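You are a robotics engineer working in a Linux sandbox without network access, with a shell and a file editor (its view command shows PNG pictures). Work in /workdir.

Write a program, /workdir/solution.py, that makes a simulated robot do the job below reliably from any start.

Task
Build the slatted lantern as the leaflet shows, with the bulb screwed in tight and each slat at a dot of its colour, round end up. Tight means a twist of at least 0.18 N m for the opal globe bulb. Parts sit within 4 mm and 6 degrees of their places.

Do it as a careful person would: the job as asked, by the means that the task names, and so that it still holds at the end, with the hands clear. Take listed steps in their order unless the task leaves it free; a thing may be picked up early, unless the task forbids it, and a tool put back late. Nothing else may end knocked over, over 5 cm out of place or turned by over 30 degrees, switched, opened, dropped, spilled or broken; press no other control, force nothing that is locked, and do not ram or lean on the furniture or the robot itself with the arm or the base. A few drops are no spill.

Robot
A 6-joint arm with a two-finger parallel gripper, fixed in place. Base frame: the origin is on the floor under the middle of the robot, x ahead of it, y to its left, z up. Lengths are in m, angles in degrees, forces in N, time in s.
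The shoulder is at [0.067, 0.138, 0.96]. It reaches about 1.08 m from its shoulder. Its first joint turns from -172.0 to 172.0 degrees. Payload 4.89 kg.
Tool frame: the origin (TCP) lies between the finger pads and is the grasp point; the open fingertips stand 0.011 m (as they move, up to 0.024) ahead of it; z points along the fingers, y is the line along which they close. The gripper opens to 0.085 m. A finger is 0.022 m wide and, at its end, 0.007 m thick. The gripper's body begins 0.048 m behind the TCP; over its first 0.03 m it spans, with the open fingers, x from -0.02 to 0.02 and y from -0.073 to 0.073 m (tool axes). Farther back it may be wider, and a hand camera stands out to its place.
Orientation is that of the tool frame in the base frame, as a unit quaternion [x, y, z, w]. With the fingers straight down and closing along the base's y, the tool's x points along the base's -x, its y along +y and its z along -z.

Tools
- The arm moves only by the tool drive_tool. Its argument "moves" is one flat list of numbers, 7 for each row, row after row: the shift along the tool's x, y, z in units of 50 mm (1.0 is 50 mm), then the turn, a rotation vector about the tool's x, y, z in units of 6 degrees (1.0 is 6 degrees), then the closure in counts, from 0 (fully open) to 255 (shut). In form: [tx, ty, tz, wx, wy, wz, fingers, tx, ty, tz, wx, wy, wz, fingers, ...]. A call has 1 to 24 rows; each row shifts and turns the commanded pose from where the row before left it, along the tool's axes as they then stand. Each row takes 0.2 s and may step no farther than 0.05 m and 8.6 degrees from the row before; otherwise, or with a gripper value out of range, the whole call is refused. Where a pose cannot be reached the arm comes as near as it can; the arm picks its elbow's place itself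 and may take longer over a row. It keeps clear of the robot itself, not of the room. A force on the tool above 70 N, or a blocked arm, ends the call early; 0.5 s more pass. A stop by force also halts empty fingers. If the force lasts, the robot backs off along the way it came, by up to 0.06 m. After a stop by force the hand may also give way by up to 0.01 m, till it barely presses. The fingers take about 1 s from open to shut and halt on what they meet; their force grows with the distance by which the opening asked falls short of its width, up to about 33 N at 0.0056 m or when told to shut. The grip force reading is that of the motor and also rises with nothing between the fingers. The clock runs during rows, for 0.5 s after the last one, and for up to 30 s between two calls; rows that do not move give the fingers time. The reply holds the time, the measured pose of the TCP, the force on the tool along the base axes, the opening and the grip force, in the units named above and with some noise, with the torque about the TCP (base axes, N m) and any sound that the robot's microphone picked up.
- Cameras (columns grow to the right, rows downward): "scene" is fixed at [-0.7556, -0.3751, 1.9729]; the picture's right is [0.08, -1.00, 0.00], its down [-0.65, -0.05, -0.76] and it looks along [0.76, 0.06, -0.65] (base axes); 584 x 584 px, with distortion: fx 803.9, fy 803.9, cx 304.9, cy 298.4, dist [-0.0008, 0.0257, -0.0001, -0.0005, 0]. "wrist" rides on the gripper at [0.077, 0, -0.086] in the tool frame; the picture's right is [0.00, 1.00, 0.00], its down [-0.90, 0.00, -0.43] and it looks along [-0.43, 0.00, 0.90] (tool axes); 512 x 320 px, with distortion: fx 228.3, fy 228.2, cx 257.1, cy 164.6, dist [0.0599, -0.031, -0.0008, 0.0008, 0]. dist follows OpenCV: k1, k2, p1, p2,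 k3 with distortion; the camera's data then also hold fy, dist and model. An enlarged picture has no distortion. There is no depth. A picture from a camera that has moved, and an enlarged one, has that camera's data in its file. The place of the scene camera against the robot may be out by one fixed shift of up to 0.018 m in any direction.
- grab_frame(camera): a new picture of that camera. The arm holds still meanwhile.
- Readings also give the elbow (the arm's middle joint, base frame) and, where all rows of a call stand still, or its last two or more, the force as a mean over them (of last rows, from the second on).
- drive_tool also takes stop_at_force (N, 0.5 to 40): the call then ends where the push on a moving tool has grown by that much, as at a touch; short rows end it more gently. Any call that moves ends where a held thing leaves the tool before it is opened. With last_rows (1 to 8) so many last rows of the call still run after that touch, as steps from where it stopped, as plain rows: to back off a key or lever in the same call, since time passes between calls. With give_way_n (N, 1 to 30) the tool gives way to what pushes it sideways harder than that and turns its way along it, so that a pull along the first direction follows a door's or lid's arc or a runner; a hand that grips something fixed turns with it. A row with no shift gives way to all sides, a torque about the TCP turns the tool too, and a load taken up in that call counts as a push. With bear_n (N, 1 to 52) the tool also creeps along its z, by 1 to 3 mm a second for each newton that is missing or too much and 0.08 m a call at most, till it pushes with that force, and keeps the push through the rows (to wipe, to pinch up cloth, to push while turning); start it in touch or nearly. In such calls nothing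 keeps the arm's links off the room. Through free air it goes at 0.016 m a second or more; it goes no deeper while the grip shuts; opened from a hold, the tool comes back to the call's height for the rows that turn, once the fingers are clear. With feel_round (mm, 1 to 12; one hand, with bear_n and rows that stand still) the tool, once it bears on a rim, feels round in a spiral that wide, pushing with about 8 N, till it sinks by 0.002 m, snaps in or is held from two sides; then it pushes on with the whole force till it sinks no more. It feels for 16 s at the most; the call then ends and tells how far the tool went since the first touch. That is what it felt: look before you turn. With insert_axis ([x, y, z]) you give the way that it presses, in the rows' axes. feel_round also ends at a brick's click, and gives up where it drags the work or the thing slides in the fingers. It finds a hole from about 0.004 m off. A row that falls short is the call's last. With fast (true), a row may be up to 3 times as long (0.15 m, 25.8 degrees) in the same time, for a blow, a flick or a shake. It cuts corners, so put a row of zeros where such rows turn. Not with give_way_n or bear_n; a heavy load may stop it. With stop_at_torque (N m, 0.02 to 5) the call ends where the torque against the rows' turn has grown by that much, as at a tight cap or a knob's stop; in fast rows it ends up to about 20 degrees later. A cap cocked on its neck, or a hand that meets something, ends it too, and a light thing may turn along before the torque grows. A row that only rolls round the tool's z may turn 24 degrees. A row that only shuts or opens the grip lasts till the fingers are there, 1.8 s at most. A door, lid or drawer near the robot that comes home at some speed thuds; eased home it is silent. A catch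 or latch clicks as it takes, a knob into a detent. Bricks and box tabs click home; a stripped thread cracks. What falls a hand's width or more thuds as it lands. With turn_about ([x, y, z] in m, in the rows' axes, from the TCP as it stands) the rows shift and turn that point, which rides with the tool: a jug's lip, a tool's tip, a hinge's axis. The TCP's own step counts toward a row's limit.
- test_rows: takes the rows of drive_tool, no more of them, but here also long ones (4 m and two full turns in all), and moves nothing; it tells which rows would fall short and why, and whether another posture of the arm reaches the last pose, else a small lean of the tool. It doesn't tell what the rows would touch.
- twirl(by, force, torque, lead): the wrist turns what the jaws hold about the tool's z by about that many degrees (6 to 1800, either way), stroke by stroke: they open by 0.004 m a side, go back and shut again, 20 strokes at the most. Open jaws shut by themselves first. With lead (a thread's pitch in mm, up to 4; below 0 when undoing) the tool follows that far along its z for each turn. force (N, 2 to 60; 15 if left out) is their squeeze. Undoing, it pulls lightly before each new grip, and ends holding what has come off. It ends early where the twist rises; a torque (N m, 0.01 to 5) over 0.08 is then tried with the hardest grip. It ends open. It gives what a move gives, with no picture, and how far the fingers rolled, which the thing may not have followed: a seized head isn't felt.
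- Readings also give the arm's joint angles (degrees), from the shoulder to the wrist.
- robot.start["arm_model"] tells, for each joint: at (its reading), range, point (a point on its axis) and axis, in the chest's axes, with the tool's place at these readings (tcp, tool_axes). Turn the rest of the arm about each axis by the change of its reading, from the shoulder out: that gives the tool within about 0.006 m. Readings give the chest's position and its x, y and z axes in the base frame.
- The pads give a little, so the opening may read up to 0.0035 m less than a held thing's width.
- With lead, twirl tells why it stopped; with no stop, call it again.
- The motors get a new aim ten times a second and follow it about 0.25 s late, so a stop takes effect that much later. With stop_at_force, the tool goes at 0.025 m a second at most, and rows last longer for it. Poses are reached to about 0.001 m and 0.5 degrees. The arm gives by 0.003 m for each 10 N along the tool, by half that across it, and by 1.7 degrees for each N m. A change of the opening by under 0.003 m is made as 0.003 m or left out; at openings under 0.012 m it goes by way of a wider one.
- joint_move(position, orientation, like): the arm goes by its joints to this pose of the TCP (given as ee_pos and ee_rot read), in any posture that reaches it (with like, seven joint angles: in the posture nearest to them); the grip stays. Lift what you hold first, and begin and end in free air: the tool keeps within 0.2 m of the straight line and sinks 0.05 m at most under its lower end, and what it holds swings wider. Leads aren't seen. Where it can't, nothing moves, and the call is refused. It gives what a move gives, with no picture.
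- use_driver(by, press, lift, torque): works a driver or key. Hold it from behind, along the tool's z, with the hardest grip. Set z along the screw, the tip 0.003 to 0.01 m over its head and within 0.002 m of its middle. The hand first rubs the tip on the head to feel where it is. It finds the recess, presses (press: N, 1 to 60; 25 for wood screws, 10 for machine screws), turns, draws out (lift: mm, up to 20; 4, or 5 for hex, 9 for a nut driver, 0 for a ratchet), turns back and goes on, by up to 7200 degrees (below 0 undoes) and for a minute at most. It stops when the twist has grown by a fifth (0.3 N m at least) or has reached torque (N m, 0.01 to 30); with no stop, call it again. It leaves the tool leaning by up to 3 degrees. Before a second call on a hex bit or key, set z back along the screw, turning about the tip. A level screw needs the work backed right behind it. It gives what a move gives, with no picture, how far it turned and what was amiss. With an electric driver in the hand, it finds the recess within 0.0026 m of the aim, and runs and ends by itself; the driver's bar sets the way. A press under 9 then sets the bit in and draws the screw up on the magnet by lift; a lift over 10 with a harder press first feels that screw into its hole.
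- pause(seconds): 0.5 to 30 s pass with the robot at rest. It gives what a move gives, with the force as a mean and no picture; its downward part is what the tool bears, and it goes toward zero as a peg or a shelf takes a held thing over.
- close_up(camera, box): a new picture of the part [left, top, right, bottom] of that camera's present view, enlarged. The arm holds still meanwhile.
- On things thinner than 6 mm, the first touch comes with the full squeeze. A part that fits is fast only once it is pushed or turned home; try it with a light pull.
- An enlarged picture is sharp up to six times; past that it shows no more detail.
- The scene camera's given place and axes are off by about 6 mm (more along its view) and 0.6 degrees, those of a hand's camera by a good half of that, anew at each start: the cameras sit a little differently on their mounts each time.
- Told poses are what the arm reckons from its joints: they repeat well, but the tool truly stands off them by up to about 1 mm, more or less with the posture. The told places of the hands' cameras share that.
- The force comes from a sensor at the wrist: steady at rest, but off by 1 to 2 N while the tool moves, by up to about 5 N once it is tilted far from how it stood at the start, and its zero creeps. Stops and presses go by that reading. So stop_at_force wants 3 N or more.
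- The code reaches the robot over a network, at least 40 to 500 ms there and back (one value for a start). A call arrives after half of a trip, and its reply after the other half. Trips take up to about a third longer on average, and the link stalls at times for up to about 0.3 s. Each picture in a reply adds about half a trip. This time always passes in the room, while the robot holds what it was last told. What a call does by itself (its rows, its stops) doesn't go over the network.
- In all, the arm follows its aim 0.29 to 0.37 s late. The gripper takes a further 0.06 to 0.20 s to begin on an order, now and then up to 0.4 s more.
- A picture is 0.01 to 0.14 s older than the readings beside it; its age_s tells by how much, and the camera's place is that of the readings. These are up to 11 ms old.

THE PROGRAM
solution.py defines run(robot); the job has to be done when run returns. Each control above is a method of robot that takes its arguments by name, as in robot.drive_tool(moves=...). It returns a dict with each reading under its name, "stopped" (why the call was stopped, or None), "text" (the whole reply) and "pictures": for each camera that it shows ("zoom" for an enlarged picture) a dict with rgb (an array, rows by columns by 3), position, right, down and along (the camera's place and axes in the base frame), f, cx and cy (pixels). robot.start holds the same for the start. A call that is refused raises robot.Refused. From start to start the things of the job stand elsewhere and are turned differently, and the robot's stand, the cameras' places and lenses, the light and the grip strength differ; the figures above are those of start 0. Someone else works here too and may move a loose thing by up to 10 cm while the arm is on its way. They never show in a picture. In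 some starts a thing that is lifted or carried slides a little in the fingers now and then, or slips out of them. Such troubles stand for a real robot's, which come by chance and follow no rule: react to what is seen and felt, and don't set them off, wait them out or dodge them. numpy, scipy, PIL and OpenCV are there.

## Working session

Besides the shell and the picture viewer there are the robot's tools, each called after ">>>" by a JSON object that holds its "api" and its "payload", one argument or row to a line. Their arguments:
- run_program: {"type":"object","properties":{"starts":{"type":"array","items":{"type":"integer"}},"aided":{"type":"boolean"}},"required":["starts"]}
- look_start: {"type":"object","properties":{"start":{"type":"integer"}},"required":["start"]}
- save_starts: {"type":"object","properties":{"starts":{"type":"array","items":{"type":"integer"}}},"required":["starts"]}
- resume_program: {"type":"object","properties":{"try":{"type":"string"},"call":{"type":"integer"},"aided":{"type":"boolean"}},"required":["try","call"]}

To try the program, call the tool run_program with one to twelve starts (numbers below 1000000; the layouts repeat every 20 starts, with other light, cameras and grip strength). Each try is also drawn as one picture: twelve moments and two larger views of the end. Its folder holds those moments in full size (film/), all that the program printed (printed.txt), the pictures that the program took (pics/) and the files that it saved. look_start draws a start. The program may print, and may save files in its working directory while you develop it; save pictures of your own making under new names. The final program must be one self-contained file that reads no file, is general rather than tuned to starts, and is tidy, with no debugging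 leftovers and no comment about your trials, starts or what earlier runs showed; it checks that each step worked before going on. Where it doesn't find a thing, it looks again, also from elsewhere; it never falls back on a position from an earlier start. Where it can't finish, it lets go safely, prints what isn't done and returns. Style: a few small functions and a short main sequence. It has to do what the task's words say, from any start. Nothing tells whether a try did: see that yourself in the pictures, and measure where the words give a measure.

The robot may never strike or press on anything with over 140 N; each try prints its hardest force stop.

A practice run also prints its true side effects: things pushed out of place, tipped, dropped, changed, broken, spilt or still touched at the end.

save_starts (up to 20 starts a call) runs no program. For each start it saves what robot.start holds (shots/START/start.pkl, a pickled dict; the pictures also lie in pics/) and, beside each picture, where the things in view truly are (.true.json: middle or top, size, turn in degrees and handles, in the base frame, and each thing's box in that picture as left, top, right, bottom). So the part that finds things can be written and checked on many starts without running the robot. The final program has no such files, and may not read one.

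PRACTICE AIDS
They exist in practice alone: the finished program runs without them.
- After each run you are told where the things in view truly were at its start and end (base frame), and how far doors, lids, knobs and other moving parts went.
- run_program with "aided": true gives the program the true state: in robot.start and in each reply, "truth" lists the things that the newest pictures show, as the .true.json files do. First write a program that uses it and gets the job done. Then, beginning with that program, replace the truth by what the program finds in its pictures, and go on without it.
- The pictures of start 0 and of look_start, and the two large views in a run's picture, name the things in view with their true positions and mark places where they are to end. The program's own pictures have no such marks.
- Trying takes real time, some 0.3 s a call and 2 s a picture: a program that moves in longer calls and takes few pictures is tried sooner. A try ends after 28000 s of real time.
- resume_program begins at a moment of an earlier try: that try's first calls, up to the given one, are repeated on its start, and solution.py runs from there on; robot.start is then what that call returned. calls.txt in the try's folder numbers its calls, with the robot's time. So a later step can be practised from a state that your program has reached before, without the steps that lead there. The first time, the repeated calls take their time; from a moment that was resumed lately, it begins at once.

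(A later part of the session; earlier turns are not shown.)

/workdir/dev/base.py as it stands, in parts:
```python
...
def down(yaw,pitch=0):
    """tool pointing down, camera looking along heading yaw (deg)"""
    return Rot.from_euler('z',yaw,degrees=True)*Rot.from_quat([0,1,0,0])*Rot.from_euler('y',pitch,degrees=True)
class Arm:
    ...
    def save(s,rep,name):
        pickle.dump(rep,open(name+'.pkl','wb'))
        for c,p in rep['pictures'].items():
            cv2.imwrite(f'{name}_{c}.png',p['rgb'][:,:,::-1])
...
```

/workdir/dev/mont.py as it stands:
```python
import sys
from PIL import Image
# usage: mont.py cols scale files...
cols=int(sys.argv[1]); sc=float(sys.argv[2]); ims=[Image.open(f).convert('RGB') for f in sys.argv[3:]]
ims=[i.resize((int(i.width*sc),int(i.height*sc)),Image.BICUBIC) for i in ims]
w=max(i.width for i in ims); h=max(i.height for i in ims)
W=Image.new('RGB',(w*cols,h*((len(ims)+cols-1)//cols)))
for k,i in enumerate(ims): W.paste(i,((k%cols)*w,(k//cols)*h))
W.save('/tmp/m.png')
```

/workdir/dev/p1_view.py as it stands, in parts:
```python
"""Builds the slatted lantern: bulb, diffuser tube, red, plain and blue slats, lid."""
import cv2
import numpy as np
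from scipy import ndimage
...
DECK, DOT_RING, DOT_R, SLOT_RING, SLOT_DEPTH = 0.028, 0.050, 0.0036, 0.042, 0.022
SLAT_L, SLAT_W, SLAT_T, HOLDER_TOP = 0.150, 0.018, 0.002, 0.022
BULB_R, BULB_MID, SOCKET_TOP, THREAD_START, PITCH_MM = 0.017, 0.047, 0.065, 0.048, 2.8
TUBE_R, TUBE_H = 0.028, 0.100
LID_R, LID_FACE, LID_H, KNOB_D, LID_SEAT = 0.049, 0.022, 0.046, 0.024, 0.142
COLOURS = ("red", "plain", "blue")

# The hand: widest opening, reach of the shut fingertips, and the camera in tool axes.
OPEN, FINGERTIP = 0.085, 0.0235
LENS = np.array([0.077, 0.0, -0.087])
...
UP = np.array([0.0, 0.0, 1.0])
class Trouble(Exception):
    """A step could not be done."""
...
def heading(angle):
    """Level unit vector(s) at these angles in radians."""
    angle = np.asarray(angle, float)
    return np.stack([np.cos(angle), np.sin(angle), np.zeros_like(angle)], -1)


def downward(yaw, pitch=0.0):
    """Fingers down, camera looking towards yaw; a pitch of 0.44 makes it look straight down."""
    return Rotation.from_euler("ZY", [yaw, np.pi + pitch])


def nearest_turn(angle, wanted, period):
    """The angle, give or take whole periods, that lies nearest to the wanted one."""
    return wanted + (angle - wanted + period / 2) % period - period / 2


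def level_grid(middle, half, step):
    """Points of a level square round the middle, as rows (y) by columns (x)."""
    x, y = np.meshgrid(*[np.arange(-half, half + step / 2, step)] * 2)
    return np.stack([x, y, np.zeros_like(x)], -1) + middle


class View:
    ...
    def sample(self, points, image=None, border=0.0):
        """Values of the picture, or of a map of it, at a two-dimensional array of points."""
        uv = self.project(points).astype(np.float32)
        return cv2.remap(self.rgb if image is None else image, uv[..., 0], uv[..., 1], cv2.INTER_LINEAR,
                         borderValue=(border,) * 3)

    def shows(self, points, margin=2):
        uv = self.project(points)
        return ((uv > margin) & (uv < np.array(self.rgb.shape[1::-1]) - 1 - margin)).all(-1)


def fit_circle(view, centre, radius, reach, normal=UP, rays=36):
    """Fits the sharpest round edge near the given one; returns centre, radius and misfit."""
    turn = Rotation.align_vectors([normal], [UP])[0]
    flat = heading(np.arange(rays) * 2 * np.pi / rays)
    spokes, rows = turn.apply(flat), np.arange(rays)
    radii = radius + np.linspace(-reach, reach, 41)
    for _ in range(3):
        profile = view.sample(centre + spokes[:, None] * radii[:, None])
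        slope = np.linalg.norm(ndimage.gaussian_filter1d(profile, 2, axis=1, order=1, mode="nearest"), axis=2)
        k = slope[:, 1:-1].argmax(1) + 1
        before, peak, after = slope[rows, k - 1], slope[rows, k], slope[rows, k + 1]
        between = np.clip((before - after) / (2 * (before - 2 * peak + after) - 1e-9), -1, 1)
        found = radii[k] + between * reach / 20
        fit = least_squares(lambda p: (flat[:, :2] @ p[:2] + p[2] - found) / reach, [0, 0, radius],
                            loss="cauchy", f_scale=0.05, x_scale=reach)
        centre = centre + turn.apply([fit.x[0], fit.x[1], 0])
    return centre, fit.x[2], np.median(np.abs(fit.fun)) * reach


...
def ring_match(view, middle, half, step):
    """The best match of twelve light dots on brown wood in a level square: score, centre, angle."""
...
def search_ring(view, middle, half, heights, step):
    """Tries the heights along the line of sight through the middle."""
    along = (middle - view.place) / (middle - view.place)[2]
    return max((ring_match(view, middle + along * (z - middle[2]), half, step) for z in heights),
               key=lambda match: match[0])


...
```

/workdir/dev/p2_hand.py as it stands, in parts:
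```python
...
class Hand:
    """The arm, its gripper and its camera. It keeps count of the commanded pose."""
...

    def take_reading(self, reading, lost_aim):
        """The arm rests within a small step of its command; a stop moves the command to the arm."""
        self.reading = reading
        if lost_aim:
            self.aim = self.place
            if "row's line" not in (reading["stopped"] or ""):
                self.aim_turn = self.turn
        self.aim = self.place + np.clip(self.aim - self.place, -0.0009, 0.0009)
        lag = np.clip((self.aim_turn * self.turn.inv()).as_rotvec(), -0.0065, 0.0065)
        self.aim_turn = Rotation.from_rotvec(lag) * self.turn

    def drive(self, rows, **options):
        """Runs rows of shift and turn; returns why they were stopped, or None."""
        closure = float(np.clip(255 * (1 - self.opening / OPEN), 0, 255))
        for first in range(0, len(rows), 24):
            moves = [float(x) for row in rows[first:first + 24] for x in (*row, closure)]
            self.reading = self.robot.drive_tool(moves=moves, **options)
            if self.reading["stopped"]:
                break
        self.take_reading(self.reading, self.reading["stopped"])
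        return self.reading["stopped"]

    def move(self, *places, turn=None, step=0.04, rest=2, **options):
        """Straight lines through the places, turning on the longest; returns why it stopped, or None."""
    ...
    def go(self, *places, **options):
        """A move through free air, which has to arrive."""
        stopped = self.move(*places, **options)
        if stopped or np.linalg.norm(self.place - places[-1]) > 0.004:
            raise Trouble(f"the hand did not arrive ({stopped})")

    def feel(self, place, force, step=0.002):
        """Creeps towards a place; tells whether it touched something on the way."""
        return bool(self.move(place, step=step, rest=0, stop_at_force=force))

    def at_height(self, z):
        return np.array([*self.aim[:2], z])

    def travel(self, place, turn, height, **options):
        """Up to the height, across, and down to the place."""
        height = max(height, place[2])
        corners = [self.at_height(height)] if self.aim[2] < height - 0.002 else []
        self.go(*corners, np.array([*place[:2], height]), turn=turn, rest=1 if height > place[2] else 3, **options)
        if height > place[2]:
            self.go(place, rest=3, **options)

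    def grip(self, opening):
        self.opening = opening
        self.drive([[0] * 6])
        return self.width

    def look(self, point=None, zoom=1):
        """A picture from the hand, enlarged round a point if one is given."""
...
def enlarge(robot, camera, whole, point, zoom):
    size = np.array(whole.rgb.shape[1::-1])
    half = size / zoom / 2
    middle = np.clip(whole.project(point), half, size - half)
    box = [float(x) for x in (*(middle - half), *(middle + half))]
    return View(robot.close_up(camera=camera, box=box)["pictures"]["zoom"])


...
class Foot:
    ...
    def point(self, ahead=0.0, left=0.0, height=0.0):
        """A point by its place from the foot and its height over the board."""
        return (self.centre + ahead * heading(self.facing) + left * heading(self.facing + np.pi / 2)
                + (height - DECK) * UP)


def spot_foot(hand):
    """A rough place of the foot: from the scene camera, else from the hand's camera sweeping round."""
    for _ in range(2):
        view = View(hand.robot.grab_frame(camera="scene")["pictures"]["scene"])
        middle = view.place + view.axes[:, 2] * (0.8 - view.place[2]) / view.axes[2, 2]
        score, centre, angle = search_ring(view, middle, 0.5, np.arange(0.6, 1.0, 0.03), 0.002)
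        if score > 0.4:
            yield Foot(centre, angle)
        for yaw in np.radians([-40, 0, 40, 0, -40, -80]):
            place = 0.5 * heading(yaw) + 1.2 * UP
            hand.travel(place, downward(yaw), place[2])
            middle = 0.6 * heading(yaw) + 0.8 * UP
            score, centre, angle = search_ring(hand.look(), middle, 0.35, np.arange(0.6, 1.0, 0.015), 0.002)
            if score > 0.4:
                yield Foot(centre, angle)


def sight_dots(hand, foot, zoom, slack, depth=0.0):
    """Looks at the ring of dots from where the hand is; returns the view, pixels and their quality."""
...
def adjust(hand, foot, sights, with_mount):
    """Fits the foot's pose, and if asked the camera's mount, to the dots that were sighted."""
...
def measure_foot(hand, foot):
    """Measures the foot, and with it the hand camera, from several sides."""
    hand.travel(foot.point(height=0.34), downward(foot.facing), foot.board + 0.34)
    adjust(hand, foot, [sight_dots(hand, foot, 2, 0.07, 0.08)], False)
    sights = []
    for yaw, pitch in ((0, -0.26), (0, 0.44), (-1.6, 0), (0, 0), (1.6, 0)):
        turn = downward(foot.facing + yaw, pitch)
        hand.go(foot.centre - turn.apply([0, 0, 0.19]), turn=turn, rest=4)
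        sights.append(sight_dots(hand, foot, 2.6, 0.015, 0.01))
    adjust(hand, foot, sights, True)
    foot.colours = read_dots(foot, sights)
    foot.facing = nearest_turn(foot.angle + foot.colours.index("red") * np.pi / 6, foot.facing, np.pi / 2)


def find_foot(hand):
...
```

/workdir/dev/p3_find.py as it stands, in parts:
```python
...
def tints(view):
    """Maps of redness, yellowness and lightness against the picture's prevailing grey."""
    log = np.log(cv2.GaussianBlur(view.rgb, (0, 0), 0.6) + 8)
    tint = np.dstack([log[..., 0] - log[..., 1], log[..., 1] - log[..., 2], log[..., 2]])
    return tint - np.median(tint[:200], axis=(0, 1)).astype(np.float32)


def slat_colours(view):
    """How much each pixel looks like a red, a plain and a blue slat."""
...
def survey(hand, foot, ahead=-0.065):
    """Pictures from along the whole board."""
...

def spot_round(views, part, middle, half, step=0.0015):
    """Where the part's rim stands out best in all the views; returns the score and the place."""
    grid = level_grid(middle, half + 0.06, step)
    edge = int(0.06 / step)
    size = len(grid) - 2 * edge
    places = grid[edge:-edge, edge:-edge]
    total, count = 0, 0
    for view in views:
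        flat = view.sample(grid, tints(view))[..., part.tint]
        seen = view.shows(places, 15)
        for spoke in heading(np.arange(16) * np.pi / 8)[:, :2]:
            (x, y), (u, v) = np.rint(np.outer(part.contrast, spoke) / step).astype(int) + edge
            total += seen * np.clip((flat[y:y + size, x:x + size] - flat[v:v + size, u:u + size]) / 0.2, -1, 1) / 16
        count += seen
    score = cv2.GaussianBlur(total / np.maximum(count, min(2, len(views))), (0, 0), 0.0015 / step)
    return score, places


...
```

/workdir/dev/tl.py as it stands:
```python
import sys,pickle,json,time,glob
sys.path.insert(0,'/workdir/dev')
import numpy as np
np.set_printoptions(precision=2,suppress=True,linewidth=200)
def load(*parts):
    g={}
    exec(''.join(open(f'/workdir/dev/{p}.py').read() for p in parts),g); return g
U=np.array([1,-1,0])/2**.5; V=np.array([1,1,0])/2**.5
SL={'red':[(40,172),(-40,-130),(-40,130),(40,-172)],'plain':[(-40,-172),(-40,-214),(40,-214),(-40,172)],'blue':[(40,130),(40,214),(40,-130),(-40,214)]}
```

View /tmp/m.png

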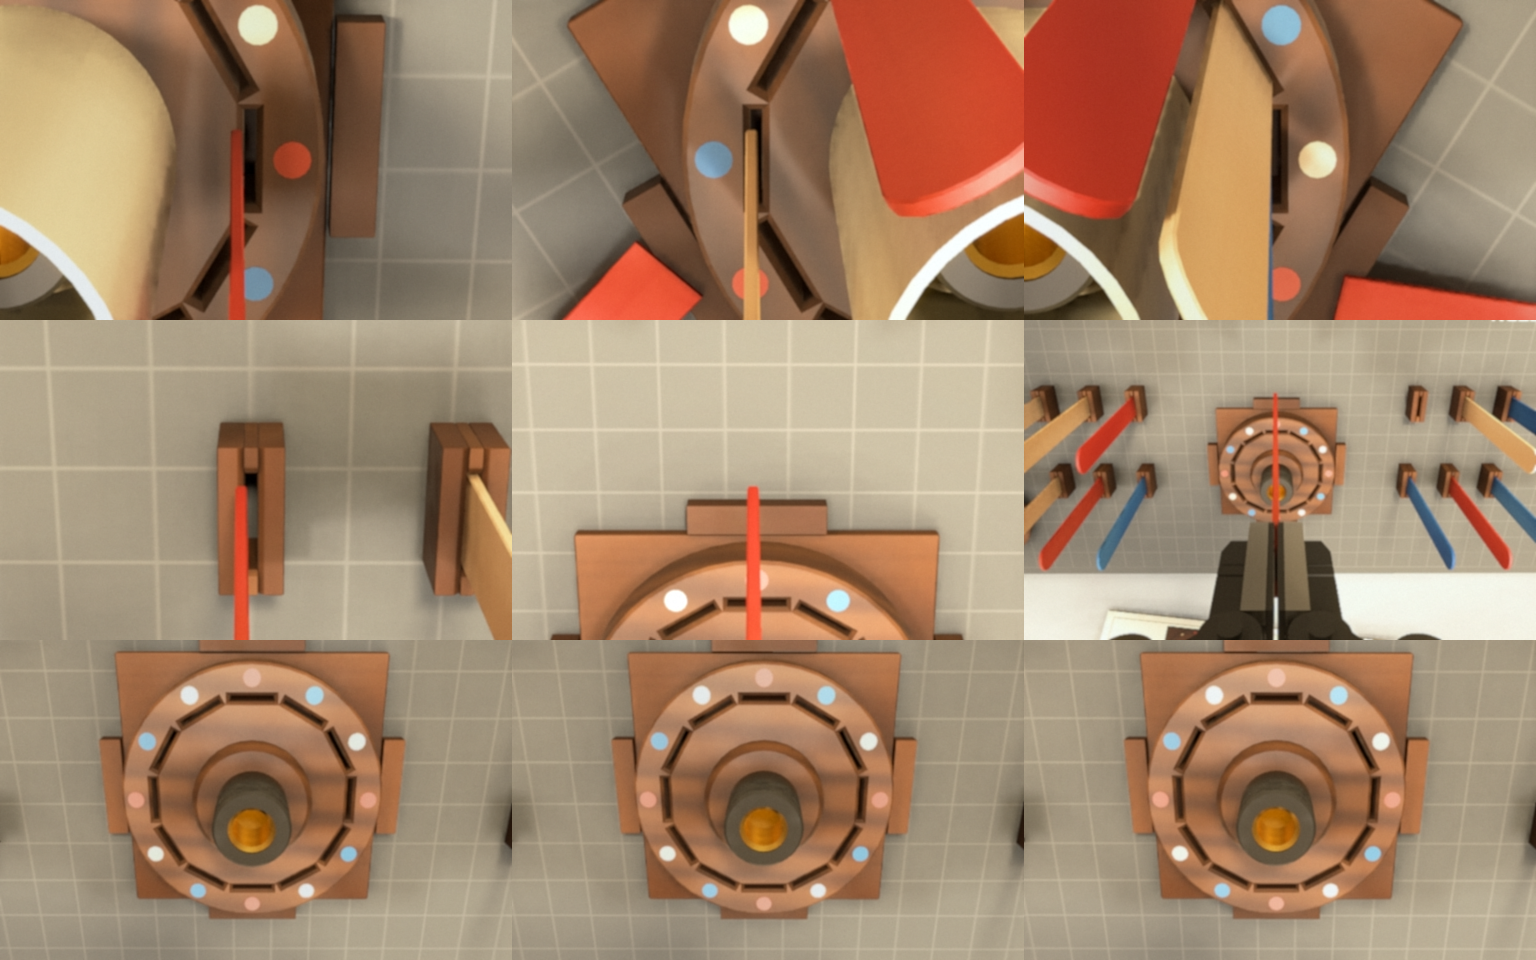

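```bash
cd /workdir; python - <<'E'
s=open('dev/p1_view.py').read()
s=s.replace('''import cv2
''','''from collections import namedtuple

import cv2
''',1)
s=s.replace('''BULB_R, BULB_MID, SOCKET_TOP, THREAD_START, PITCH_MM = 0.017, 0.047, 0.065, 0.048, 2.8
TUBE_R, TUBE_H = 0.028, 0.100
LID_R, LID_FACE, LID_H, KNOB_D, LID_SEAT = 0.049, 0.022, 0.046, 0.024, 0.142
COLOURS = ("red", "plain", "blue")
''','''SLAT_HOLD, THREAD_DEPTH, THREAD_PITCH, BULB_TWIST = 0.009, 0.004, 2.8, 0.25
COLOURS = ("red", "plain", "blue")

# A round part is found by a rim of this radius, at one height when it stands ready and at another when fitted.
# Its tint falls from the band's inner radius to the outer one. It is gripped this far over the rim.
Round = namedtuple("Round", "name radius ready fitted tint band grip width squeeze")
BULB = Round("bulb", 0.018, 0.047, 0.091, (0, 0, 1), (0.014, 0.024), 0.005, 0.0337, 0.0283)
TUBE = Round("tube", 0.026, 0.100, 0.126, (0, 0, -1), (0.0225, 0.027), -0.009, 0.0563, 0.0517)
LID = Round("lid", 0.048, 0.022, 0.164, (1, 0, 0), (0.044, 0.054), 0.0265, 0.0238, 0.0)
''')
s=s.replace('''def downward(yaw, pitch=0.0):
    """Fingers down, camera looking towards yaw; a pitch of 0.44 makes it look straight down."""
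    return Rotation.from_euler("ZY", [yaw, np.pi + pitch])''','''def downward(yaw, pitch=0.0, roll=0.0):
    """Fingers down, with the camera looking towards yaw."""
    return Rotation.from_euler("ZYX", [yaw, np.pi + pitch, roll])''')
s=s.replace('''def fit_circle(view, centre, radius, reach, normal=UP, rays=36):
    """Fits the sharpest round edge near the given one; returns centre, radius and misfit."""''','''def fit_circle(view, centre, radius, reach, normal=UP, image=None, rays=36):
    """Fits the sharpest round edge, or the steepest fall of a map, near a circle: centre, radius, misfit."""''')
s=s.replace('''        profile = view.sample(centre + spokes[:, None] * radii[:, None])
        slope = np.linalg.norm(ndimage.gaussian_filter1d(profile, 2, axis=1, order=1, mode="nearest"), axis=2)
''','''        profile = view.sample(centre + spokes[:, None] * radii[:, None], image)
        slope = -ndimage.gaussian_filter1d(profile, 2, axis=1, order=1, mode="nearest")
        slope = np.linalg.norm(slope, axis=2) if image is None else slope
''')
s=s.replace('''    def shows(self''','''    def on_level(self, point, z):
        """Where the line of sight through the point meets this height."""
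        return self.place + (point - self.place) * (z - self.place[2]) / (point[2] - self.place[2])

    def shows(self''')
s=s.replace('''    along = (middle - view.place) / (middle - view.place)[2]
    return max((ring_match(view, middle + along * (z - middle[2]), half, step) for z in heights),
               key=lambda match: match[0])''','''    return max((ring_match(view, view.on_level(middle, z), half, step) for z in heights), key=lambda match: match[0])''')
open('dev/p1_view.py','w').write(s)

s=open('dev/p2_hand.py').read()
s=s.replace('''            self.reading = self.robot.drive_tool(moves=moves, **options)
            if self.reading["stopped"]:
                break
        self.take_reading(self.reading, self.reading["stopped"])
        return self.reading["stopped"]
''','''            reading = self.robot.drive_tool(moves=moves, **options)
            stopped = reading["stopped"] or ("out of reach" if "out of reach" in reading["text"] else None)
            if stopped:
                break
        self.take_reading(reading, stopped)
        return stopped
''')
s=s.replace('''    def take_reading(self, reading, lost_aim):''','''    def take_reading(self, reading, stopped):''').replace('''        if lost_aim:
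            self.aim = self.place
            if "row's line" not in (reading["stopped"] or ""):''','''        if stopped:
            self.aim = self.place
            if "row's line" not in stopped:''')
s=s.replace('''        stopped = self.move(*places, **options)
        if stopped or''','''        stopped = self.move(*places, **options)
        if not stopped and np.linalg.norm(self.place - places[-1]) > 0.002:
            stopped = self.move(places[-1], **options)
        if stopped or''')
s=s.replace('''        middle = view.place + view.axes[:, 2] * (0.8 - view.place[2]) / view.axes[2, 2]
''','''        middle = view.on_level(view.place + view.axes[:, 2], 0.8)
''')
s=s.replace('''            place = 0.5 * heading(yaw) + 1.2 * UP
            hand.travel(place, downward(yaw), place[2])
''','''            hand.move(0.5 * heading(yaw) + 1.2 * UP, turn=downward(yaw))
''')
s=s.replace('''    for yaw, pitch in ((0, -0.26), (0, 0.44), (-1.6, 0), (0, 0), (1.6, 0)):
        turn = downward(foot.facing + yaw, pitch)
        hand.go(foot.centre - turn.apply([0, 0, 0.19]), turn=turn, rest=4)
''','''    for yaw, pitch, roll, aside in ((-1.6, 0, 0, 0), (0, 0, 0, 0.14), (0, 0, 0.35, 0), (0, -0.3, 0, 0),
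                                    (0, 0, -0.35, 0), (0, 0, 0, -0.14), (1.6, 0, 0, 0)):
        turn = downward(foot.facing + yaw, pitch, roll)
        hand.move(foot.centre - turn.apply([0, aside, 0.2]), turn=turn, rest=4)
''')
open('dev/p2_hand.py','w').write(s)

s=open('dev/p3_find.py').read()
s=s[:s.index('def spot_round')]+'''def spot_round(views, part, places, step):
    """How well the part's rim stands out at each of the places of a level grid, in all the views."""
    edge, size = int(0.06 / step), len(places)
    grid = level_grid(places.mean((0, 1)), (size - 1) * step / 2 + edge * step, step)
    total, count = 0, 0
    for view in views:
        flat = view.sample(grid, tints(view) @ np.float32(part.tint))
        seen = view.shows(places, 15)
        for spoke in heading(np.arange(16) * np.pi / 8)[:, :2]:
            (x, y), (u, v) = np.rint(np.outer(part.band, spoke) / step).astype(int) + edge
            total += seen * np.clip((flat[y:y + size, x:x + size] - flat[v:v + size, u:u + size]) / 0.2, -1, 1) / 16
        count += seen
    return cv2.GaussianBlur(total / np.maximum(count, min(2, len(views))), (0, 0), 0.0015 / step)


def measure_round(hand, part, near, slack=0.03):
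    """A close look at a round part: the middle of its rim and the rim's radius, or None if it is not there."""
    view = hand.look(near, np.clip(0.55 * np.linalg.norm(near - hand.place - hand.turn.apply(LENS)) / (part.radius + slack), 1, 6))
    places = level_grid(near, slack, 0.001)
    score = spot_round([view], part, places, 0.001)
    centre = places.reshape(-1, 3)[score.argmax()]
    normal = view.place - centre if part is BULB else UP
    centre, radius, misfit = fit_circle(view, centre, part.radius, 0.004, normal, tints(view) @ np.float32(part.tint))
    dbg("round", part.name, score.max(), view.on_level(centre, near[2]) * 1e3, radius * 1e3, misfit * 1e3)
    if score.max() > 0.5 and misfit < 0.0005 and abs(radius / part.radius - 1) < 0.1:
        return view.on_level(centre, near[2])


def spot_slats(views, foot):
    """Likely tops of standing slats as (colour, top), the likeliest first."""
    grid = level_grid(foot.point(height=SLAT_L), 0.42, 0.002)
    total, count = 0, 0
    for view in views:
        colours = slat_colours(view)
        wide = cv2.dilate(colours, np.ones((3, 3)))
        seen = view.shows(grid, 8)[..., None]
        below = np.mean([view.sample(grid - depth * UP, wide) for depth in (0.003, 0.012, 0.024)], axis=0)
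        total += seen * np.log(0.15 + below * (1 - 0.8 * view.sample(grid + 0.01 * UP, colours)))
        count += seen
    apart = np.linalg.norm((grid - foot.centre)[..., :2], axis=-1, keepdims=True) > 0.07
    score = cv2.GaussianBlur(np.exp(total / np.maximum(count, 1)) * (count >= 3) * apart, (0, 0), 1.0)
    peaks = np.argwhere((score > 0.7) & (score == ndimage.maximum_filter(score, (15, 15, 1))))
    return [(COLOURS[kind], grid[row, column]) for row, column, kind in sorted(peaks, key=lambda p: -score[tuple(p)])]


def slat_outline(top, yaw, grow):
    """Points along the upper edges and the round end of a standing slat, for each outward shift in grow."""
    radius = SLAT_W / 2 + grow[:, None]
    arc, drop = np.linspace(0, np.pi, 15), np.linspace(0.05, 0.004, 12)
    across = radius * np.r_[np.ones(12), np.cos(arc), -np.ones(12)]
    up = radius * np.r_[np.zeros(12), np.sin(arc), np.zeros(12)] - np.r_[drop, np.zeros(15), drop[::-1]] - SLAT_W / 2
    return top + across[..., None] * heading(yaw) + up[..., None] * UP


def measure_slat(hand, foot, colour, top):
    """Fits the outline of a standing slat seen from both sides: its top and yaw, or None if it is not there."""
    views = []
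    for left in (0.06, -0.06):
        hand.go(top + 0.05 * UP + left * heading(foot.facing + np.pi / 2), turn=downward(foot.facing), rest=3)
        views.append(hand.look(top - 0.02 * UP, 3.5))
    maps = [slat_colours(view)[..., COLOURS.index(colour)].copy() for view in views]

    def contrast(p, band):
        points = slat_outline(top + p[:3] / 1e3, foot.facing + p[3] / 20, p[4] / 1e3 + band * np.linspace(-1, 1, 6))
        values = np.mean([view.sample(points, image) for view, image in zip(views, maps)], axis=(0, 2))
        return values[3:].mean() - values[:3].mean()

    p = np.array([0, 0, 0, 0, 1.0])
    for band in (0.008, 0.003, 0.001):
        p = minimize(contrast, p, (band,), "Nelder-Mead", options=dict(initial_simplex=p + 500 * band * np.eye(6, 5))).x
    dbg("slat", colour, top * 1e3 + p[:3], np.degrees(foot.facing + p[3] / 20), p[4], -contrast(p, 0.002))
    if -contrast(p, 0.002) > 0.4 and abs(p[2]) < 6:
        return top + p[:3] / 1e3, foot.facing + p[3] / 20


def see_tip(hand, reach):
    """The middle of the held slat's lower end in the camera's axes, if that end lies at this reach."""
    ahead, aside = hand.turn.apply(np.eye(3)[:2])
    corner = hand.place + hand.turn.apply([SLAT_W / 2, 0, reach])
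    view = hand.look(corner, 6)
    along, across = np.arange(-0.027, 0.027, 0.0002), np.arange(-0.007, 0.007, 0.0001)
    colour = np.linalg.norm(view.sample(corner + along[:, None, None] * ahead + across[:, None] * aside, tints(view))[..., :2], axis=-1)
    strip = ndimage.uniform_filter(colour, (3, 10))
    strip = strip - np.maximum(np.roll(strip, 24, 1), np.roll(strip, -24, 1))
    column = np.clip(strip, 0, 0.3).sum(0).argmax()
    strength = strip[:, max(column - 4, 0):column + 5].max(1)
    end = np.cumsum(strength - np.median(strength[:15]) / 2).argmax()
    if np.median(strength[:15]) < 0.15 or not 15 < end < len(along) - 5:
        raise Trouble("the slat's lower end is not to be seen")
    profile = colour[end - 15:end - 4].mean(0) * (np.abs(across - across[column]) < 0.0025)
    weight = np.clip(profile / profile.max() - 0.35, 0, 0.3)
    dbg("tip", along[end] * 1e3, weight @ across / weight.sum() * 1e3, np.median(strength[:15]))
    return (corner + (along[end] - SLAT_W / 2) * ahead + weight @ across / weight.sum() * aside - view.place) @ view.axes


def look_inside(hand, foot):
    """Brings the camera right over the lantern."""
    hand.travel(foot.point(LENS[0], height=0.2), downward(foot.facing), foot.board + 0.2)


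def standing_slots(hand, foot):
    """Tells for each slot whether a slat of its dot's colour stands in it."""
    look_inside(hand, foot)
    view = hand.look(foot.point(height=SLAT_L), 1.6)
    colours = slat_colours(view)
    shares = []
    for slot, colour in enumerate(foot.colours):
        heights = np.linspace(0.11, 0.13, 5) + DECK - SLOT_DEPTH
        face = (foot.slot(slot) + (heights[:, None, None] - DECK) * UP
                + np.linspace(-0.005, 0.005, 5)[:, None] * heading(foot.angle_of(slot) + np.pi / 2))
        shares.append(view.sample(face, colours)[..., COLOURS.index(colour)].mean())
    dbg("standing", np.array(shares))
    return np.array(shares) > 0.6
'''
open('dev/p3_find.py','w').write(s)
s=open('dev/p2_hand.py').read()
s=s.replace('''

def spot_foot''','''
    def angle_of(self, slot):
        return self.angle + slot * np.pi / 6

    def slot(self, slot, radius=SLOT_RING):
        """The middle of a slot's mouth, or a point on the same spoke."""
        return self.centre + radius * heading(self.angle_of(slot))


def spot_foot''').replace('foot.angle + foot.colours.index("red") * np.pi / 6','foot.angle_of(foot.colours.index("red"))')
open('dev/p2_hand.py','w').write(s)
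E
cat > dev/p4_build.py <<'E'


# ---------------------------------------------------------------- bulb, tube and lid

def pick_round(hand, foot, part):
    """Finds a round part, grips it and lifts it."""
    hand.opening = OPEN
    places = level_grid(foot.point(height=part.ready), 0.45, 0.0015)
    score = spot_round(survey(hand, foot), part, places, 0.0015)
    rim = places.reshape(-1, 3)[(score * (np.linalg.norm((places - foot.centre)[..., :2], axis=-1) > 0.09)).argmax()]
    hand.travel(rim + 0.07 * UP, downward(foot.facing), foot.board + 0.22)
    rim = measure_round(hand, part, rim)
    if rim is None:
        raise Trouble(f"the {part.name} is not where it was seen")
    hand.opening = min(part.width + 0.025, OPEN)
    hand.go(hand.aim * UP + rim * (1 - UP))
    if hand.feel(rim + part.grip * UP, 5, step=0.005):
        raise Trouble(f"the fingers met something on the way to the {part.name}")
    if abs(hand.grip(part.squeeze) - part.width) > 0.003:
        raise Trouble(f"the {part.name} is not between the fingers")
    dbg("gripped", hand=hand, name=part.name)
    hand.go(hand.aim + 0.04 * UP, step=0.01, rest=0)


def set_round(hand, foot, part, short=0.0):
    """Carries the held part over the foot and lowers it till it rests."""
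    seat = foot.point(height=part.fitted + part.grip + short)
    hand.travel(seat + 0.04 * UP, downward(foot.facing), foot.board + 0.27 + 0.03 * (part is TUBE) - 0.03 * (part is BULB))
    dbg("hover", hand=hand, name=part.name)
    hand.look()
    touched = hand.feel(seat - 0.004 * UP, 5)
    dbg("set", touched, (hand.place - seat) * 1e3, hand=hand, name=part.name)
    if not touched or abs(hand.place[2] - seat[2]) > 0.004:
        raise Trouble(f"the {part.name} did not go into its seat")


def fit_bulb(hand, foot):
    pick_round(hand, foot, BULB)
    set_round(hand, foot, BULB, THREAD_DEPTH)
    for _ in range(3):
        reading = hand.robot.twirl(by=900, force=15, torque=BULB_TWIST, lead=THREAD_PITCH)
        hand.take_reading(reading, "twirled")
        dbg("twirl", reading["text"])
        if "torque asked" in (reading["stopped"] or ""):
            break
    hand.opening = 0.06
    hand.grip(0.06)
    hand.go(hand.at_height(foot.board + 0.16), turn=None)
    hand.go(foot.point(height=0.16), turn=downward(foot.facing))
    measure_round(hand, BULB, foot.point(height=BULB.fitted), 0.01)


def fit_loose(hand, foot, part):
    pick_round(hand, foot, part)
    set_round(hand, foot, part)
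    hand.grip(min(part.width + 0.025, OPEN))
    hand.go(hand.aim + 0.07 * UP, rest=3)
    measure_round(hand, part, foot.point(height=part.fitted), 0.01)


# ---------------------------------------------------------------- slats

def pick_slat(hand, foot, colour, spotted):
    """Takes the likeliest slat of this colour off the list and draws it out of its holder."""
    hand.opening = 0.0135
    tops = [k for k, (seen, _) in enumerate(spotted) if seen == colour]
    if not tops:
        spotted[:] = spot_slats(survey(hand, foot), foot)
        raise Trouble(f"no {colour} slat is known")
    found = measure_slat(hand, foot, colour, spotted.pop(tops[0])[1])
    if found is None:
        raise Trouble(f"the {colour} slat is not where it was seen")
    top, yaw = found
    hold = top * (1 - UP) + (foot.board + SLAT_L + SLAT_HOLD) * UP
    hand.go(hold + 0.025 * UP, turn=downward(yaw))
    if hand.feel(hold, 5, step=0.005):
        raise Trouble("the fingers met something on the way to the slat")
    if not 0.001 < hand.grip(0.0) < 0.003:
        raise Trouble("the slat is not between the fingers")
    dbg("gripped", hand=hand, name="slat")
    hand.go(hand.aim + 0.03 * UP, step=0.01, rest=0)
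    return SLAT_L + SLAT_HOLD


def aim_tip(hand, foot, slot, tip):
    """Steers the slat's lower end over the slot, going by the slot's own dot."""
    outward = heading(foot.angle_of(slot))
    steps = np.array([[x, y, 0] for x in range(-12, 13) for y in range(-12, 13)]) / 1e3
    for _ in range(4):
        view = hand.look(foot.slot(slot, DOT_RING), 6)
        dot, radius, misfit = fit_circle(view, foot.slot(slot, DOT_RING), DOT_R, 0.0022)
        left = (dot - (DOT_RING - SLOT_RING) * outward - view.place - view.axes @ tip) * (1 - UP)
        dbg("aim", (dot - foot.slot(slot, DOT_RING))[:2] * 1e3, radius * 1e3, misfit * 1e3, left @ outward * 1e3, np.cross(outward, left)[2] * 1e3)
        if misfit > 0.0002 or abs(radius - DOT_R) > 0.0004:
            raise Trouble("the slot's dot is not to be seen")
        if abs(left @ outward) < 0.0006 and np.linalg.norm(left) < 0.0009:
            return
        rest = left - steps
        hand.go(hand.aim + steps[(np.linalg.norm(rest, axis=1) + np.abs(rest @ outward)).argmin()], rest=4)


def insert_slat(hand, foot, slot, reach):
    """Brings the held slat in from outside the ring and lowers it into the slot."""
    turn = downward(nearest_turn(foot.angle_of(slot) + np.pi / 2, foot.facing, np.pi))
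    hand.travel(foot.slot(slot, 0.09) + (reach + 0.012) * UP, turn, foot.board + SLAT_L + reach + 0.015)
    for _ in range(4):
        tip = see_tip(hand, reach)
        dbg("held", hand=hand, name="slat")
        hand.go(foot.slot(slot) + (reach + 0.012) * UP, foot.slot(slot) + (reach + 0.005) * UP, step=0.015, rest=4)
        aim_tip(hand, foot, slot, tip)
        touched = hand.feel(hand.at_height(foot.centre[2] + reach - SLOT_DEPTH + 0.002), 8)
        depth = foot.centre[2] + reach - hand.place[2]
        dbg("inserted", touched, depth * 1e3, hand.force, hand=hand, name="slat")
        if depth > 0.01:
            hand.grip(0.0085)
            hand.go(hand.at_height(foot.board + 0.2), step=0.02, rest=0)
            return
        reach -= depth
        hand.go(hand.at_height(foot.centre[2] + reach + 0.012), foot.slot(slot, 0.09) + (reach + 0.012) * UP, step=0.015, turn=turn, rest=4)
    raise Trouble("the slat does not go into its slot")


def fit_slats(hand, foot):
    look_inside(hand, foot)
    adjust(hand, foot, [sight_dots(hand, foot, 2.6, 0.01)], False)
    dbg("foot", foot.centre * 1e3, np.degrees(foot.angle))
    spotted = spot_slats(survey(hand, foot), foot)
    for colour in COLOURS:
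        for slot in [k for k in range(12) if foot.colours[k] == colour]:
            dbg("SLOT", slot, colour)
            insert_slat(hand, foot, slot, pick_slat(hand, foot, colour, spotted))
            if not standing_slots(hand, foot)[slot]:
                dbg("NOT STANDING")


def run(robot):
    hand = Hand(robot)
    try:
        foot = find_foot(hand)
        dbg("foot", foot.centre * 1e3, np.degrees(foot.angle), np.degrees(foot.facing), hand.mount[:3] * 1e3, np.degrees(hand.mount[3:]))
        fit_bulb(hand, foot)
        fit_loose(hand, foot, TUBE)
        fit_slats(hand, foot)
        fit_loose(hand, foot, LID)
    except Trouble as trouble:
        print("not done:", trouble)
        dbg("end", hand=hand, name="")
        hand.look()
E
cat > dev/p9_dbg.py <<'E'


import pickle
_LOG, _OUT, _N = [], [], [0]
def _fmt(x):
    if isinstance(x, np.ndarray): return '[' + ' '.join(f'{v:.2f}' for v in x.ravel()) + ']'
    if isinstance(x, (float, np.floating)): return f'{x:.2f}'
    return str(x)
def dbg(*a, hand=None, name=None):
    s = f'#{len(_LOG)} ' + ' '.join(map(_fmt, a))
    if hand is not None:
        s += f' | w {hand.width * 1e3:.1f} p {_fmt(hand.place * 1e3)}'
        if 'truth' in hand.robot.raw.start or hand.robot.aided:
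            r = hand.robot.grab_frame(camera='wrist')
            T = [t for t in r.get('truth', []) if name in t['name'] and 'centre' in t]
            if T:
                t = min(T, key=lambda t: np.linalg.norm(t['centre'] - hand.place - hand.turn.apply([0, 0, 0.05])))
                s += f" TRUE {t['name']} inhand {_fmt(hand.turn.inv().apply(t['centre'] - hand.place) * 1e3)} tilt {t.get('tilt')} yaw {t.get('yaw')}"
    _OUT.append(s)
class _Rec:
    def __init__(s, r): s.raw = r; s.start = r.start; s.Refused = r.Refused; s.aided = 'truth' in r.start
    def __getattr__(s, n):
        def call(**k):
            r = getattr(s.raw, n)(**k)
            q = dict(r)
            q['pictures'] = {c: dict(p, rgb=cv2.imencode('.png', p['rgb'])[1]) for c, p in r.get('pictures', {}).items()}
            _LOG.append((n, k, q))
            if r.get('stopped'): _OUT.append(f'#{len(_LOG)} STOP {r["stopped"][:70]}')
            for key in r:
                if 'sound' in key or 'heard' in key: _OUT.append(f'#{len(_LOG)} {key} {r[key]}')
            return r
        return call
_run = run
_print = print
def print(*a):
    _print(*a); _OUT.append(f'#{len(_LOG)} PRINT ' + ' '.join(map(str, a)))
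def run(robot):
    try:
        _run(_Rec(robot))
    finally:
        pickle.dump((robot.start, _LOG), open('log.pkl', 'wb'))
        open('dbg.txt', 'w').write('\n'.join(_OUT) + '\n')
E
cat > dev/mk.sh <<'E'
cd /workdir; cat dev/p1_view.py dev/p2_hand.py dev/p3_find.py dev/p4_build.py dev/p9_dbg.py > solution.py; python -m py_compile solution.py
E
sh dev/mk.sh
```

```text
(no output)
```

>>> {"api": "run_program", "payload": {
  "starts": [3],
  "aided": true
}}

```text
start 3: the program ran to its end; ended at 175 s after 81 calls; force stops 0; side effects: none; picture: runs/014_start3/film.png
truly, at the start (base frame, m): diffuser tube middle [0.378, -0.42, 0.809], turned -135.0 degrees; red slat middle [0.793, -0.153, 0.834], turned -45.0 degrees; plain slat middle [0.493, -0.34, 0.834], turned -45.0 degrees; blue slat middle [0.763, -0.183, 0.834], turned -45.0 degrees; red slat middle [0.523, -0.31, 0.834], turned -45.0 degrees; plain slat middle [0.463, -0.37, 0.834], turned -45.0 degrees; blue slat middle [0.823, -0.123, 0.834], turned -45.0 degrees; red slat middle [0.707, -0.126, 0.834], turned -45.0 degrees; plain slat middle [0.52, -0.426, 0.834], turned -45.0 degrees; blue slat middle [0.579, -0.367, 0.834], turned -45.0 degrees; red slat middle [0.55, -0.396, 0.834], turned -45.0 degrees; plain slat middle [0.736, -0.097, 0.834], turned -45.0 degrees; blue slat middle [0.766, -0.067, 0.834], turned -45.0 degrees; lantern lid middle [0.485, -0.518, 0.782], turned -135.0 degrees; opal globe bulb middle [0.855, -0.028, 0.791], turned -135.0 degrees
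truly, at the end (base frame, m): diffuser tube middle [0.66, -0.264, 0.835], turned -135.0 degrees; red slat middle [0.793, -0.153, 0.834], turned -45.0 degrees; plain slat middle [0.493, -0.34, 0.834], turned -45.0 degrees; blue slat middle [0.763, -0.183, 0.834], turned -45.0 degrees; red slat middle [0.523, -0.31, 0.834], turned -45.0 degrees; plain slat middle [0.463, -0.37, 0.834], turned -45.0 degrees; blue slat middle [0.822, -0.124, 0.834], turned -45.0 degrees; red slat middle [0.706, -0.127, 0.834], turned -45.0 degrees; plain slat middle [0.52, -0.426, 0.834], turned -45.0 degrees; blue slat middle [0.579, -0.367, 0.834], turned -45.0 degrees; red slat middle [0.549, -0.397, 0.834], turned -45.0 degrees; plain slat middle [0.736, -0.097, 0.834], turned -45.0 degrees; blue slat middle [0.766, -0.067, 0.834], turned -45.0 degrees; lantern lid middle [0.485, -0.518, 0.782], turned -135.0 degrees; opal globe bulb middle [0.661, -0.264, 0.835], turned 51.0 degrees; lantern foot middle [0.66, -0.264, 0.791], turned -133.0 degrees
not done: the foot's dots are not to be seen
```

```bash
cd /workdir; cat runs/014_start3/dbg.txt | cut -c1-220; cat >> dev/tl.py <<'E'
import cv2
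def log(run):
    st,L=pickle.load(open(glob.glob(f'/workdir/runs/{run}*/log.pkl')[0],'rb'))
    for n,k,r in L:
        for p in r['pictures'].values(): p['rgb']=cv2.imdecode(p['rgb'],1)
    return st,L
def pic(L,i):
    """picture of call number i (1-based)"""
    return next(iter(L[i-1][2]['pictures'].values()))
def show(ims,cols=3,sc=1):
    from PIL import Image
    import os
    fs=[]
    for k,im in enumerate(ims):
        Image.fromarray(np.clip(im,0,255).astype(np.uint8)).save(f'/tmp/_{k}.png'); fs.append(f'/tmp/_{k}.png')
    os.system(f'python /workdir/dev/mont.py {cols} {sc} '+' '.join(fs))
E
cat > dev/pics.py <<'E'
from tl import *
# usage: pics.py run cols scale calls...
st,L=log(sys.argv[1]); ims=[]; got=[]
for a in sys.argv[4:]:
    lo,hi=(a.split('-')+[a])[:2] if '-' in a else (a,a)
    for i in range(int(lo),min(int(hi),len(L))+1):
        if L[i-1][2]['pictures'] and L[i-1][0] in('grab_frame','close_up'):
            im=pic(L,i)['rgb'].copy(); cv2.putText(im,str(i),(4,18),0,.6,(0,255,0),2); ims.append(im); got.append(i)
show(ims,int(sys.argv[2]),float(sys.argv[3])); print(got)
E
/tmp/py dev/pics.py 014 3 1 40-46 64-81
```

```text
#17 foot [659.83 -265.25 786.18] 14.99 -45.01 [-0.39 -1.70 -0.56] [0.04 -0.11 0.18]
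#32 round bulb 0.95 [855.12 -29.50 805.18] 18.16 0.13
#35 gripped | w 33.6 p [854.80 -28.70 811.50] TRUE opal globe bulb inhand [1.04 -0.11 20.50] tilt 0 yaw -135.0
#39 hover | w 33.6 p [659.70 -264.90 898.80] TRUE opal globe bulb inhand [0.42 -0.57 20.80] tilt 0 yaw -135.0
#42 STOP stopped in row 23: the force on the tool changed by as much as was ask
#42 set True [0.47 -0.15 1.12] | w 33.6 p [660.30 -265.40 859.30] TRUE opal globe bulb inhand [0.53 0.05 20.30] tilt 0 yaw -135.0
#44 STOP the twist at the wrist rose to the torque asked for
#44 twirl time_s: 123.8
ee_pos: [0.6603, -0.2643, 0.8571]
ee_rot: [0.398, 0.917, 0.003, 0.002]
contact_force: [-0.3, 0.2, -0.1]
mean force: [-0.25, 0.07, -0.12]
moment: [-0.05, -0.02, -0.01]
gripper_width: 0.0491
grip_force: 0.1
joint angles: [-35.7, 31.2, 0.0, 93.9, 125.2, 89.6, 11.2]
elbow: [0.2431, -0.1232, 1.3242]
chest position: [-0.0, -0.0002, 0.9599]
chest axes: [[1.0, 0.0, 0.0], [0.0, 1.0, 0.0], [0.0, 0.0, 1.0]]
fingers rolled: 524.0
strokes: 6
stopped: the twist at the wrist rose to the torque asked for
#48 round bulb 1.00 [660.44 -266.09 849.18] 18.06 0.13
#63 round tube 0.81 [377.37 -421.81 858.18] 26.27 0.05
#66 gripped | w 56.5 p [377.80 -421.80 850.30] TRUE diffuser tube inhand [1.13 0.00 41.30] tilt 0 yaw -135.0
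#70 hover | w 56.5 p [659.90 -264.80 916.00] TRUE diffuser tube inhand [1.20 -0.07 41.00] tilt 0 yaw -135.0
#73 STOP stopped in row 23: the force on the tool changed by as much as was ask
#73 set True [0.77 0.15 1.02] | w 56.5 p [660.60 -265.10 876.20] TRUE diffuser tube inhand [1.20 0.36 41.20] tilt 0 yaw -135.0
#77 round tube 0.73 [659.85 -265.94 884.18] 26.42 0.06
#79 PRINT not done: the foot's dots are not to be seen
#79 end | w 81.7 p [714.00 -319.80 958.00] TRUE opal globe bulb inhand [76.93 2.08 123.00] tilt 0 yaw 51.0
[40, 41, 43, 67, 71, 72, 74, 77, 79, 80, 81]
```

View /tmp/m.png

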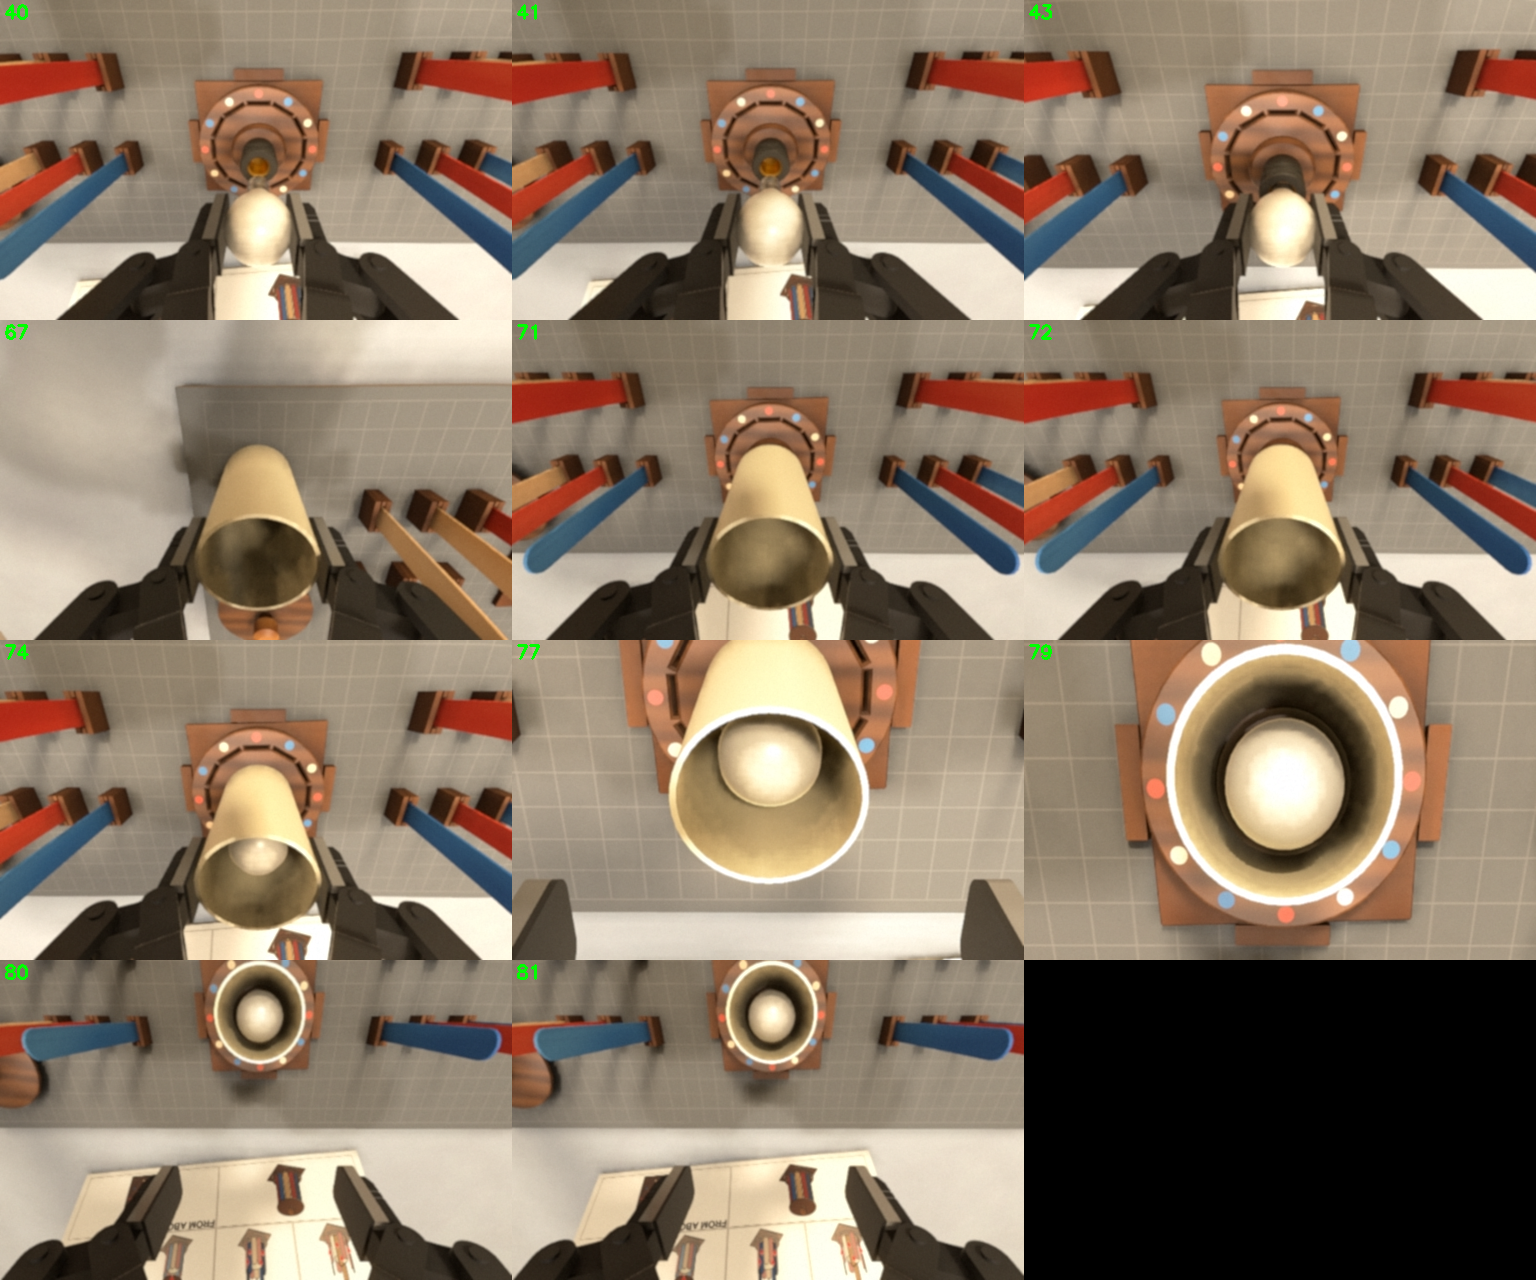

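```bash
cd /workdir; python - <<'E'
s=open('dev/p3_find.py').read()
s=s.replace('''    hand.travel(foot.point(LENS[0], height=0.2), downward(foot.facing), foot.board + 0.2)
''','''    turn = downward(foot.facing, 0.25)
    hand.travel(foot.point(height=0.31) - turn.apply(LENS), turn, foot.board + 0.2)
''')
open('dev/p3_find.py','w').write(s)
s=open('dev/p4_build.py').read()
a='''    look_inside(hand, foot)
    adjust(hand, foot, [sight_dots(hand, foot, 2.6, 0.01)], False)
    dbg("foot", foot.centre * 1e3, np.degrees(foot.angle))
'''
s=s.replace(a,'')
s=s.replace('''    measure_round(hand, BULB, foot.point(height=BULB.fitted), 0.01)
''','''    measure_round(hand, BULB, foot.point(height=BULB.fitted), 0.01)
'''+a.replace('2.6','2.4'))
open('dev/p4_build.py','w').write(s)
s=open('dev/p9_dbg.py').read()
s=s.replace("""STOP {r["stopped"][:70]}""","""STOP {r["stopped"][:50]}""")
open('dev/p9_dbg.py','w').write(s)
s=open('dev/p4_build.py').read()
s=s.replace('dbg("twirl", reading["text"])','dbg("twirl", reading["fingers rolled"], hand.place * 1e3)')
open('dev/p4_build.py','w').write(s)
E
sh dev/mk.sh
```

```text
(no output)
```

>>> {"api": "run_program", "payload": {
  "starts": [3],
  "aided": true
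}}

```text
start 3: the program ran to its end; ended at 621 s after 401 calls; force stops 0; side effects: none; picture: runs/015_start3/film.png
truly, at the start (base frame, m): diffuser tube middle [0.378, -0.42, 0.809], turned -135.0 degrees; red slat middle [0.793, -0.153, 0.834], turned -45.0 degrees; plain slat middle [0.493, -0.34, 0.834], turned -45.0 degrees; blue slat middle [0.763, -0.183, 0.834], turned -45.0 degrees; red slat middle [0.523, -0.31, 0.834], turned -45.0 degrees; plain slat middle [0.463, -0.37, 0.834], turned -45.0 degrees; blue slat middle [0.823, -0.123, 0.834], turned -45.0 degrees; red slat middle [0.707, -0.126, 0.834], turned -45.0 degrees; plain slat middle [0.52, -0.426, 0.834], turned -45.0 degrees; blue slat middle [0.579, -0.367, 0.834], turned -45.0 degrees; red slat middle [0.55, -0.396, 0.834], turned -45.0 degrees; plain slat middle [0.736, -0.097, 0.834], turned -45.0 degrees; blue slat middle [0.766, -0.067, 0.834], turned -45.0 degrees; lantern lid middle [0.485, -0.518, 0.782], turned -135.0 degrees; opal globe bulb middle [0.855, -0.028, 0.791], turned -135.0 degrees
truly, at the end (base frame, m): diffuser tube middle [0.66, -0.264, 0.835], turned -135.0 degrees; blue slat middle [0.701, -0.252, 0.84], turned -73.0 degrees; red slat middle [0.63, -0.235, 0.84], turned -134.0 degrees; plain slat middle [0.67, -0.224, 0.84], turned -14.0 degrees; blue slat middle [0.649, -0.224, 0.84], turned 17.0 degrees; red slat middle [0.689, -0.234, 0.84], turned -44.0 degrees; plain slat middle [0.619, -0.255, 0.84], turned -104.0 degrees; blue slat middle [0.62, -0.276, 0.84], turned -74.0 degrees; red slat middle [0.691, -0.294, 0.84], turned -134.0 degrees; plain slat middle [0.701, -0.274, 0.84], turned -103.0 degrees; lantern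 lid middle [0.662, -0.267, 0.924], turned -135.0 degrees; lantern foot middle [0.66, -0.264, 0.791], turned -134.0 degrees; grey craft board middle [0.653, -0.257, 0.76], turned -135.0 degrees; slatted lantern leaflet middle [0.837, -0.513, 0.873], turned -129.0 degrees
```

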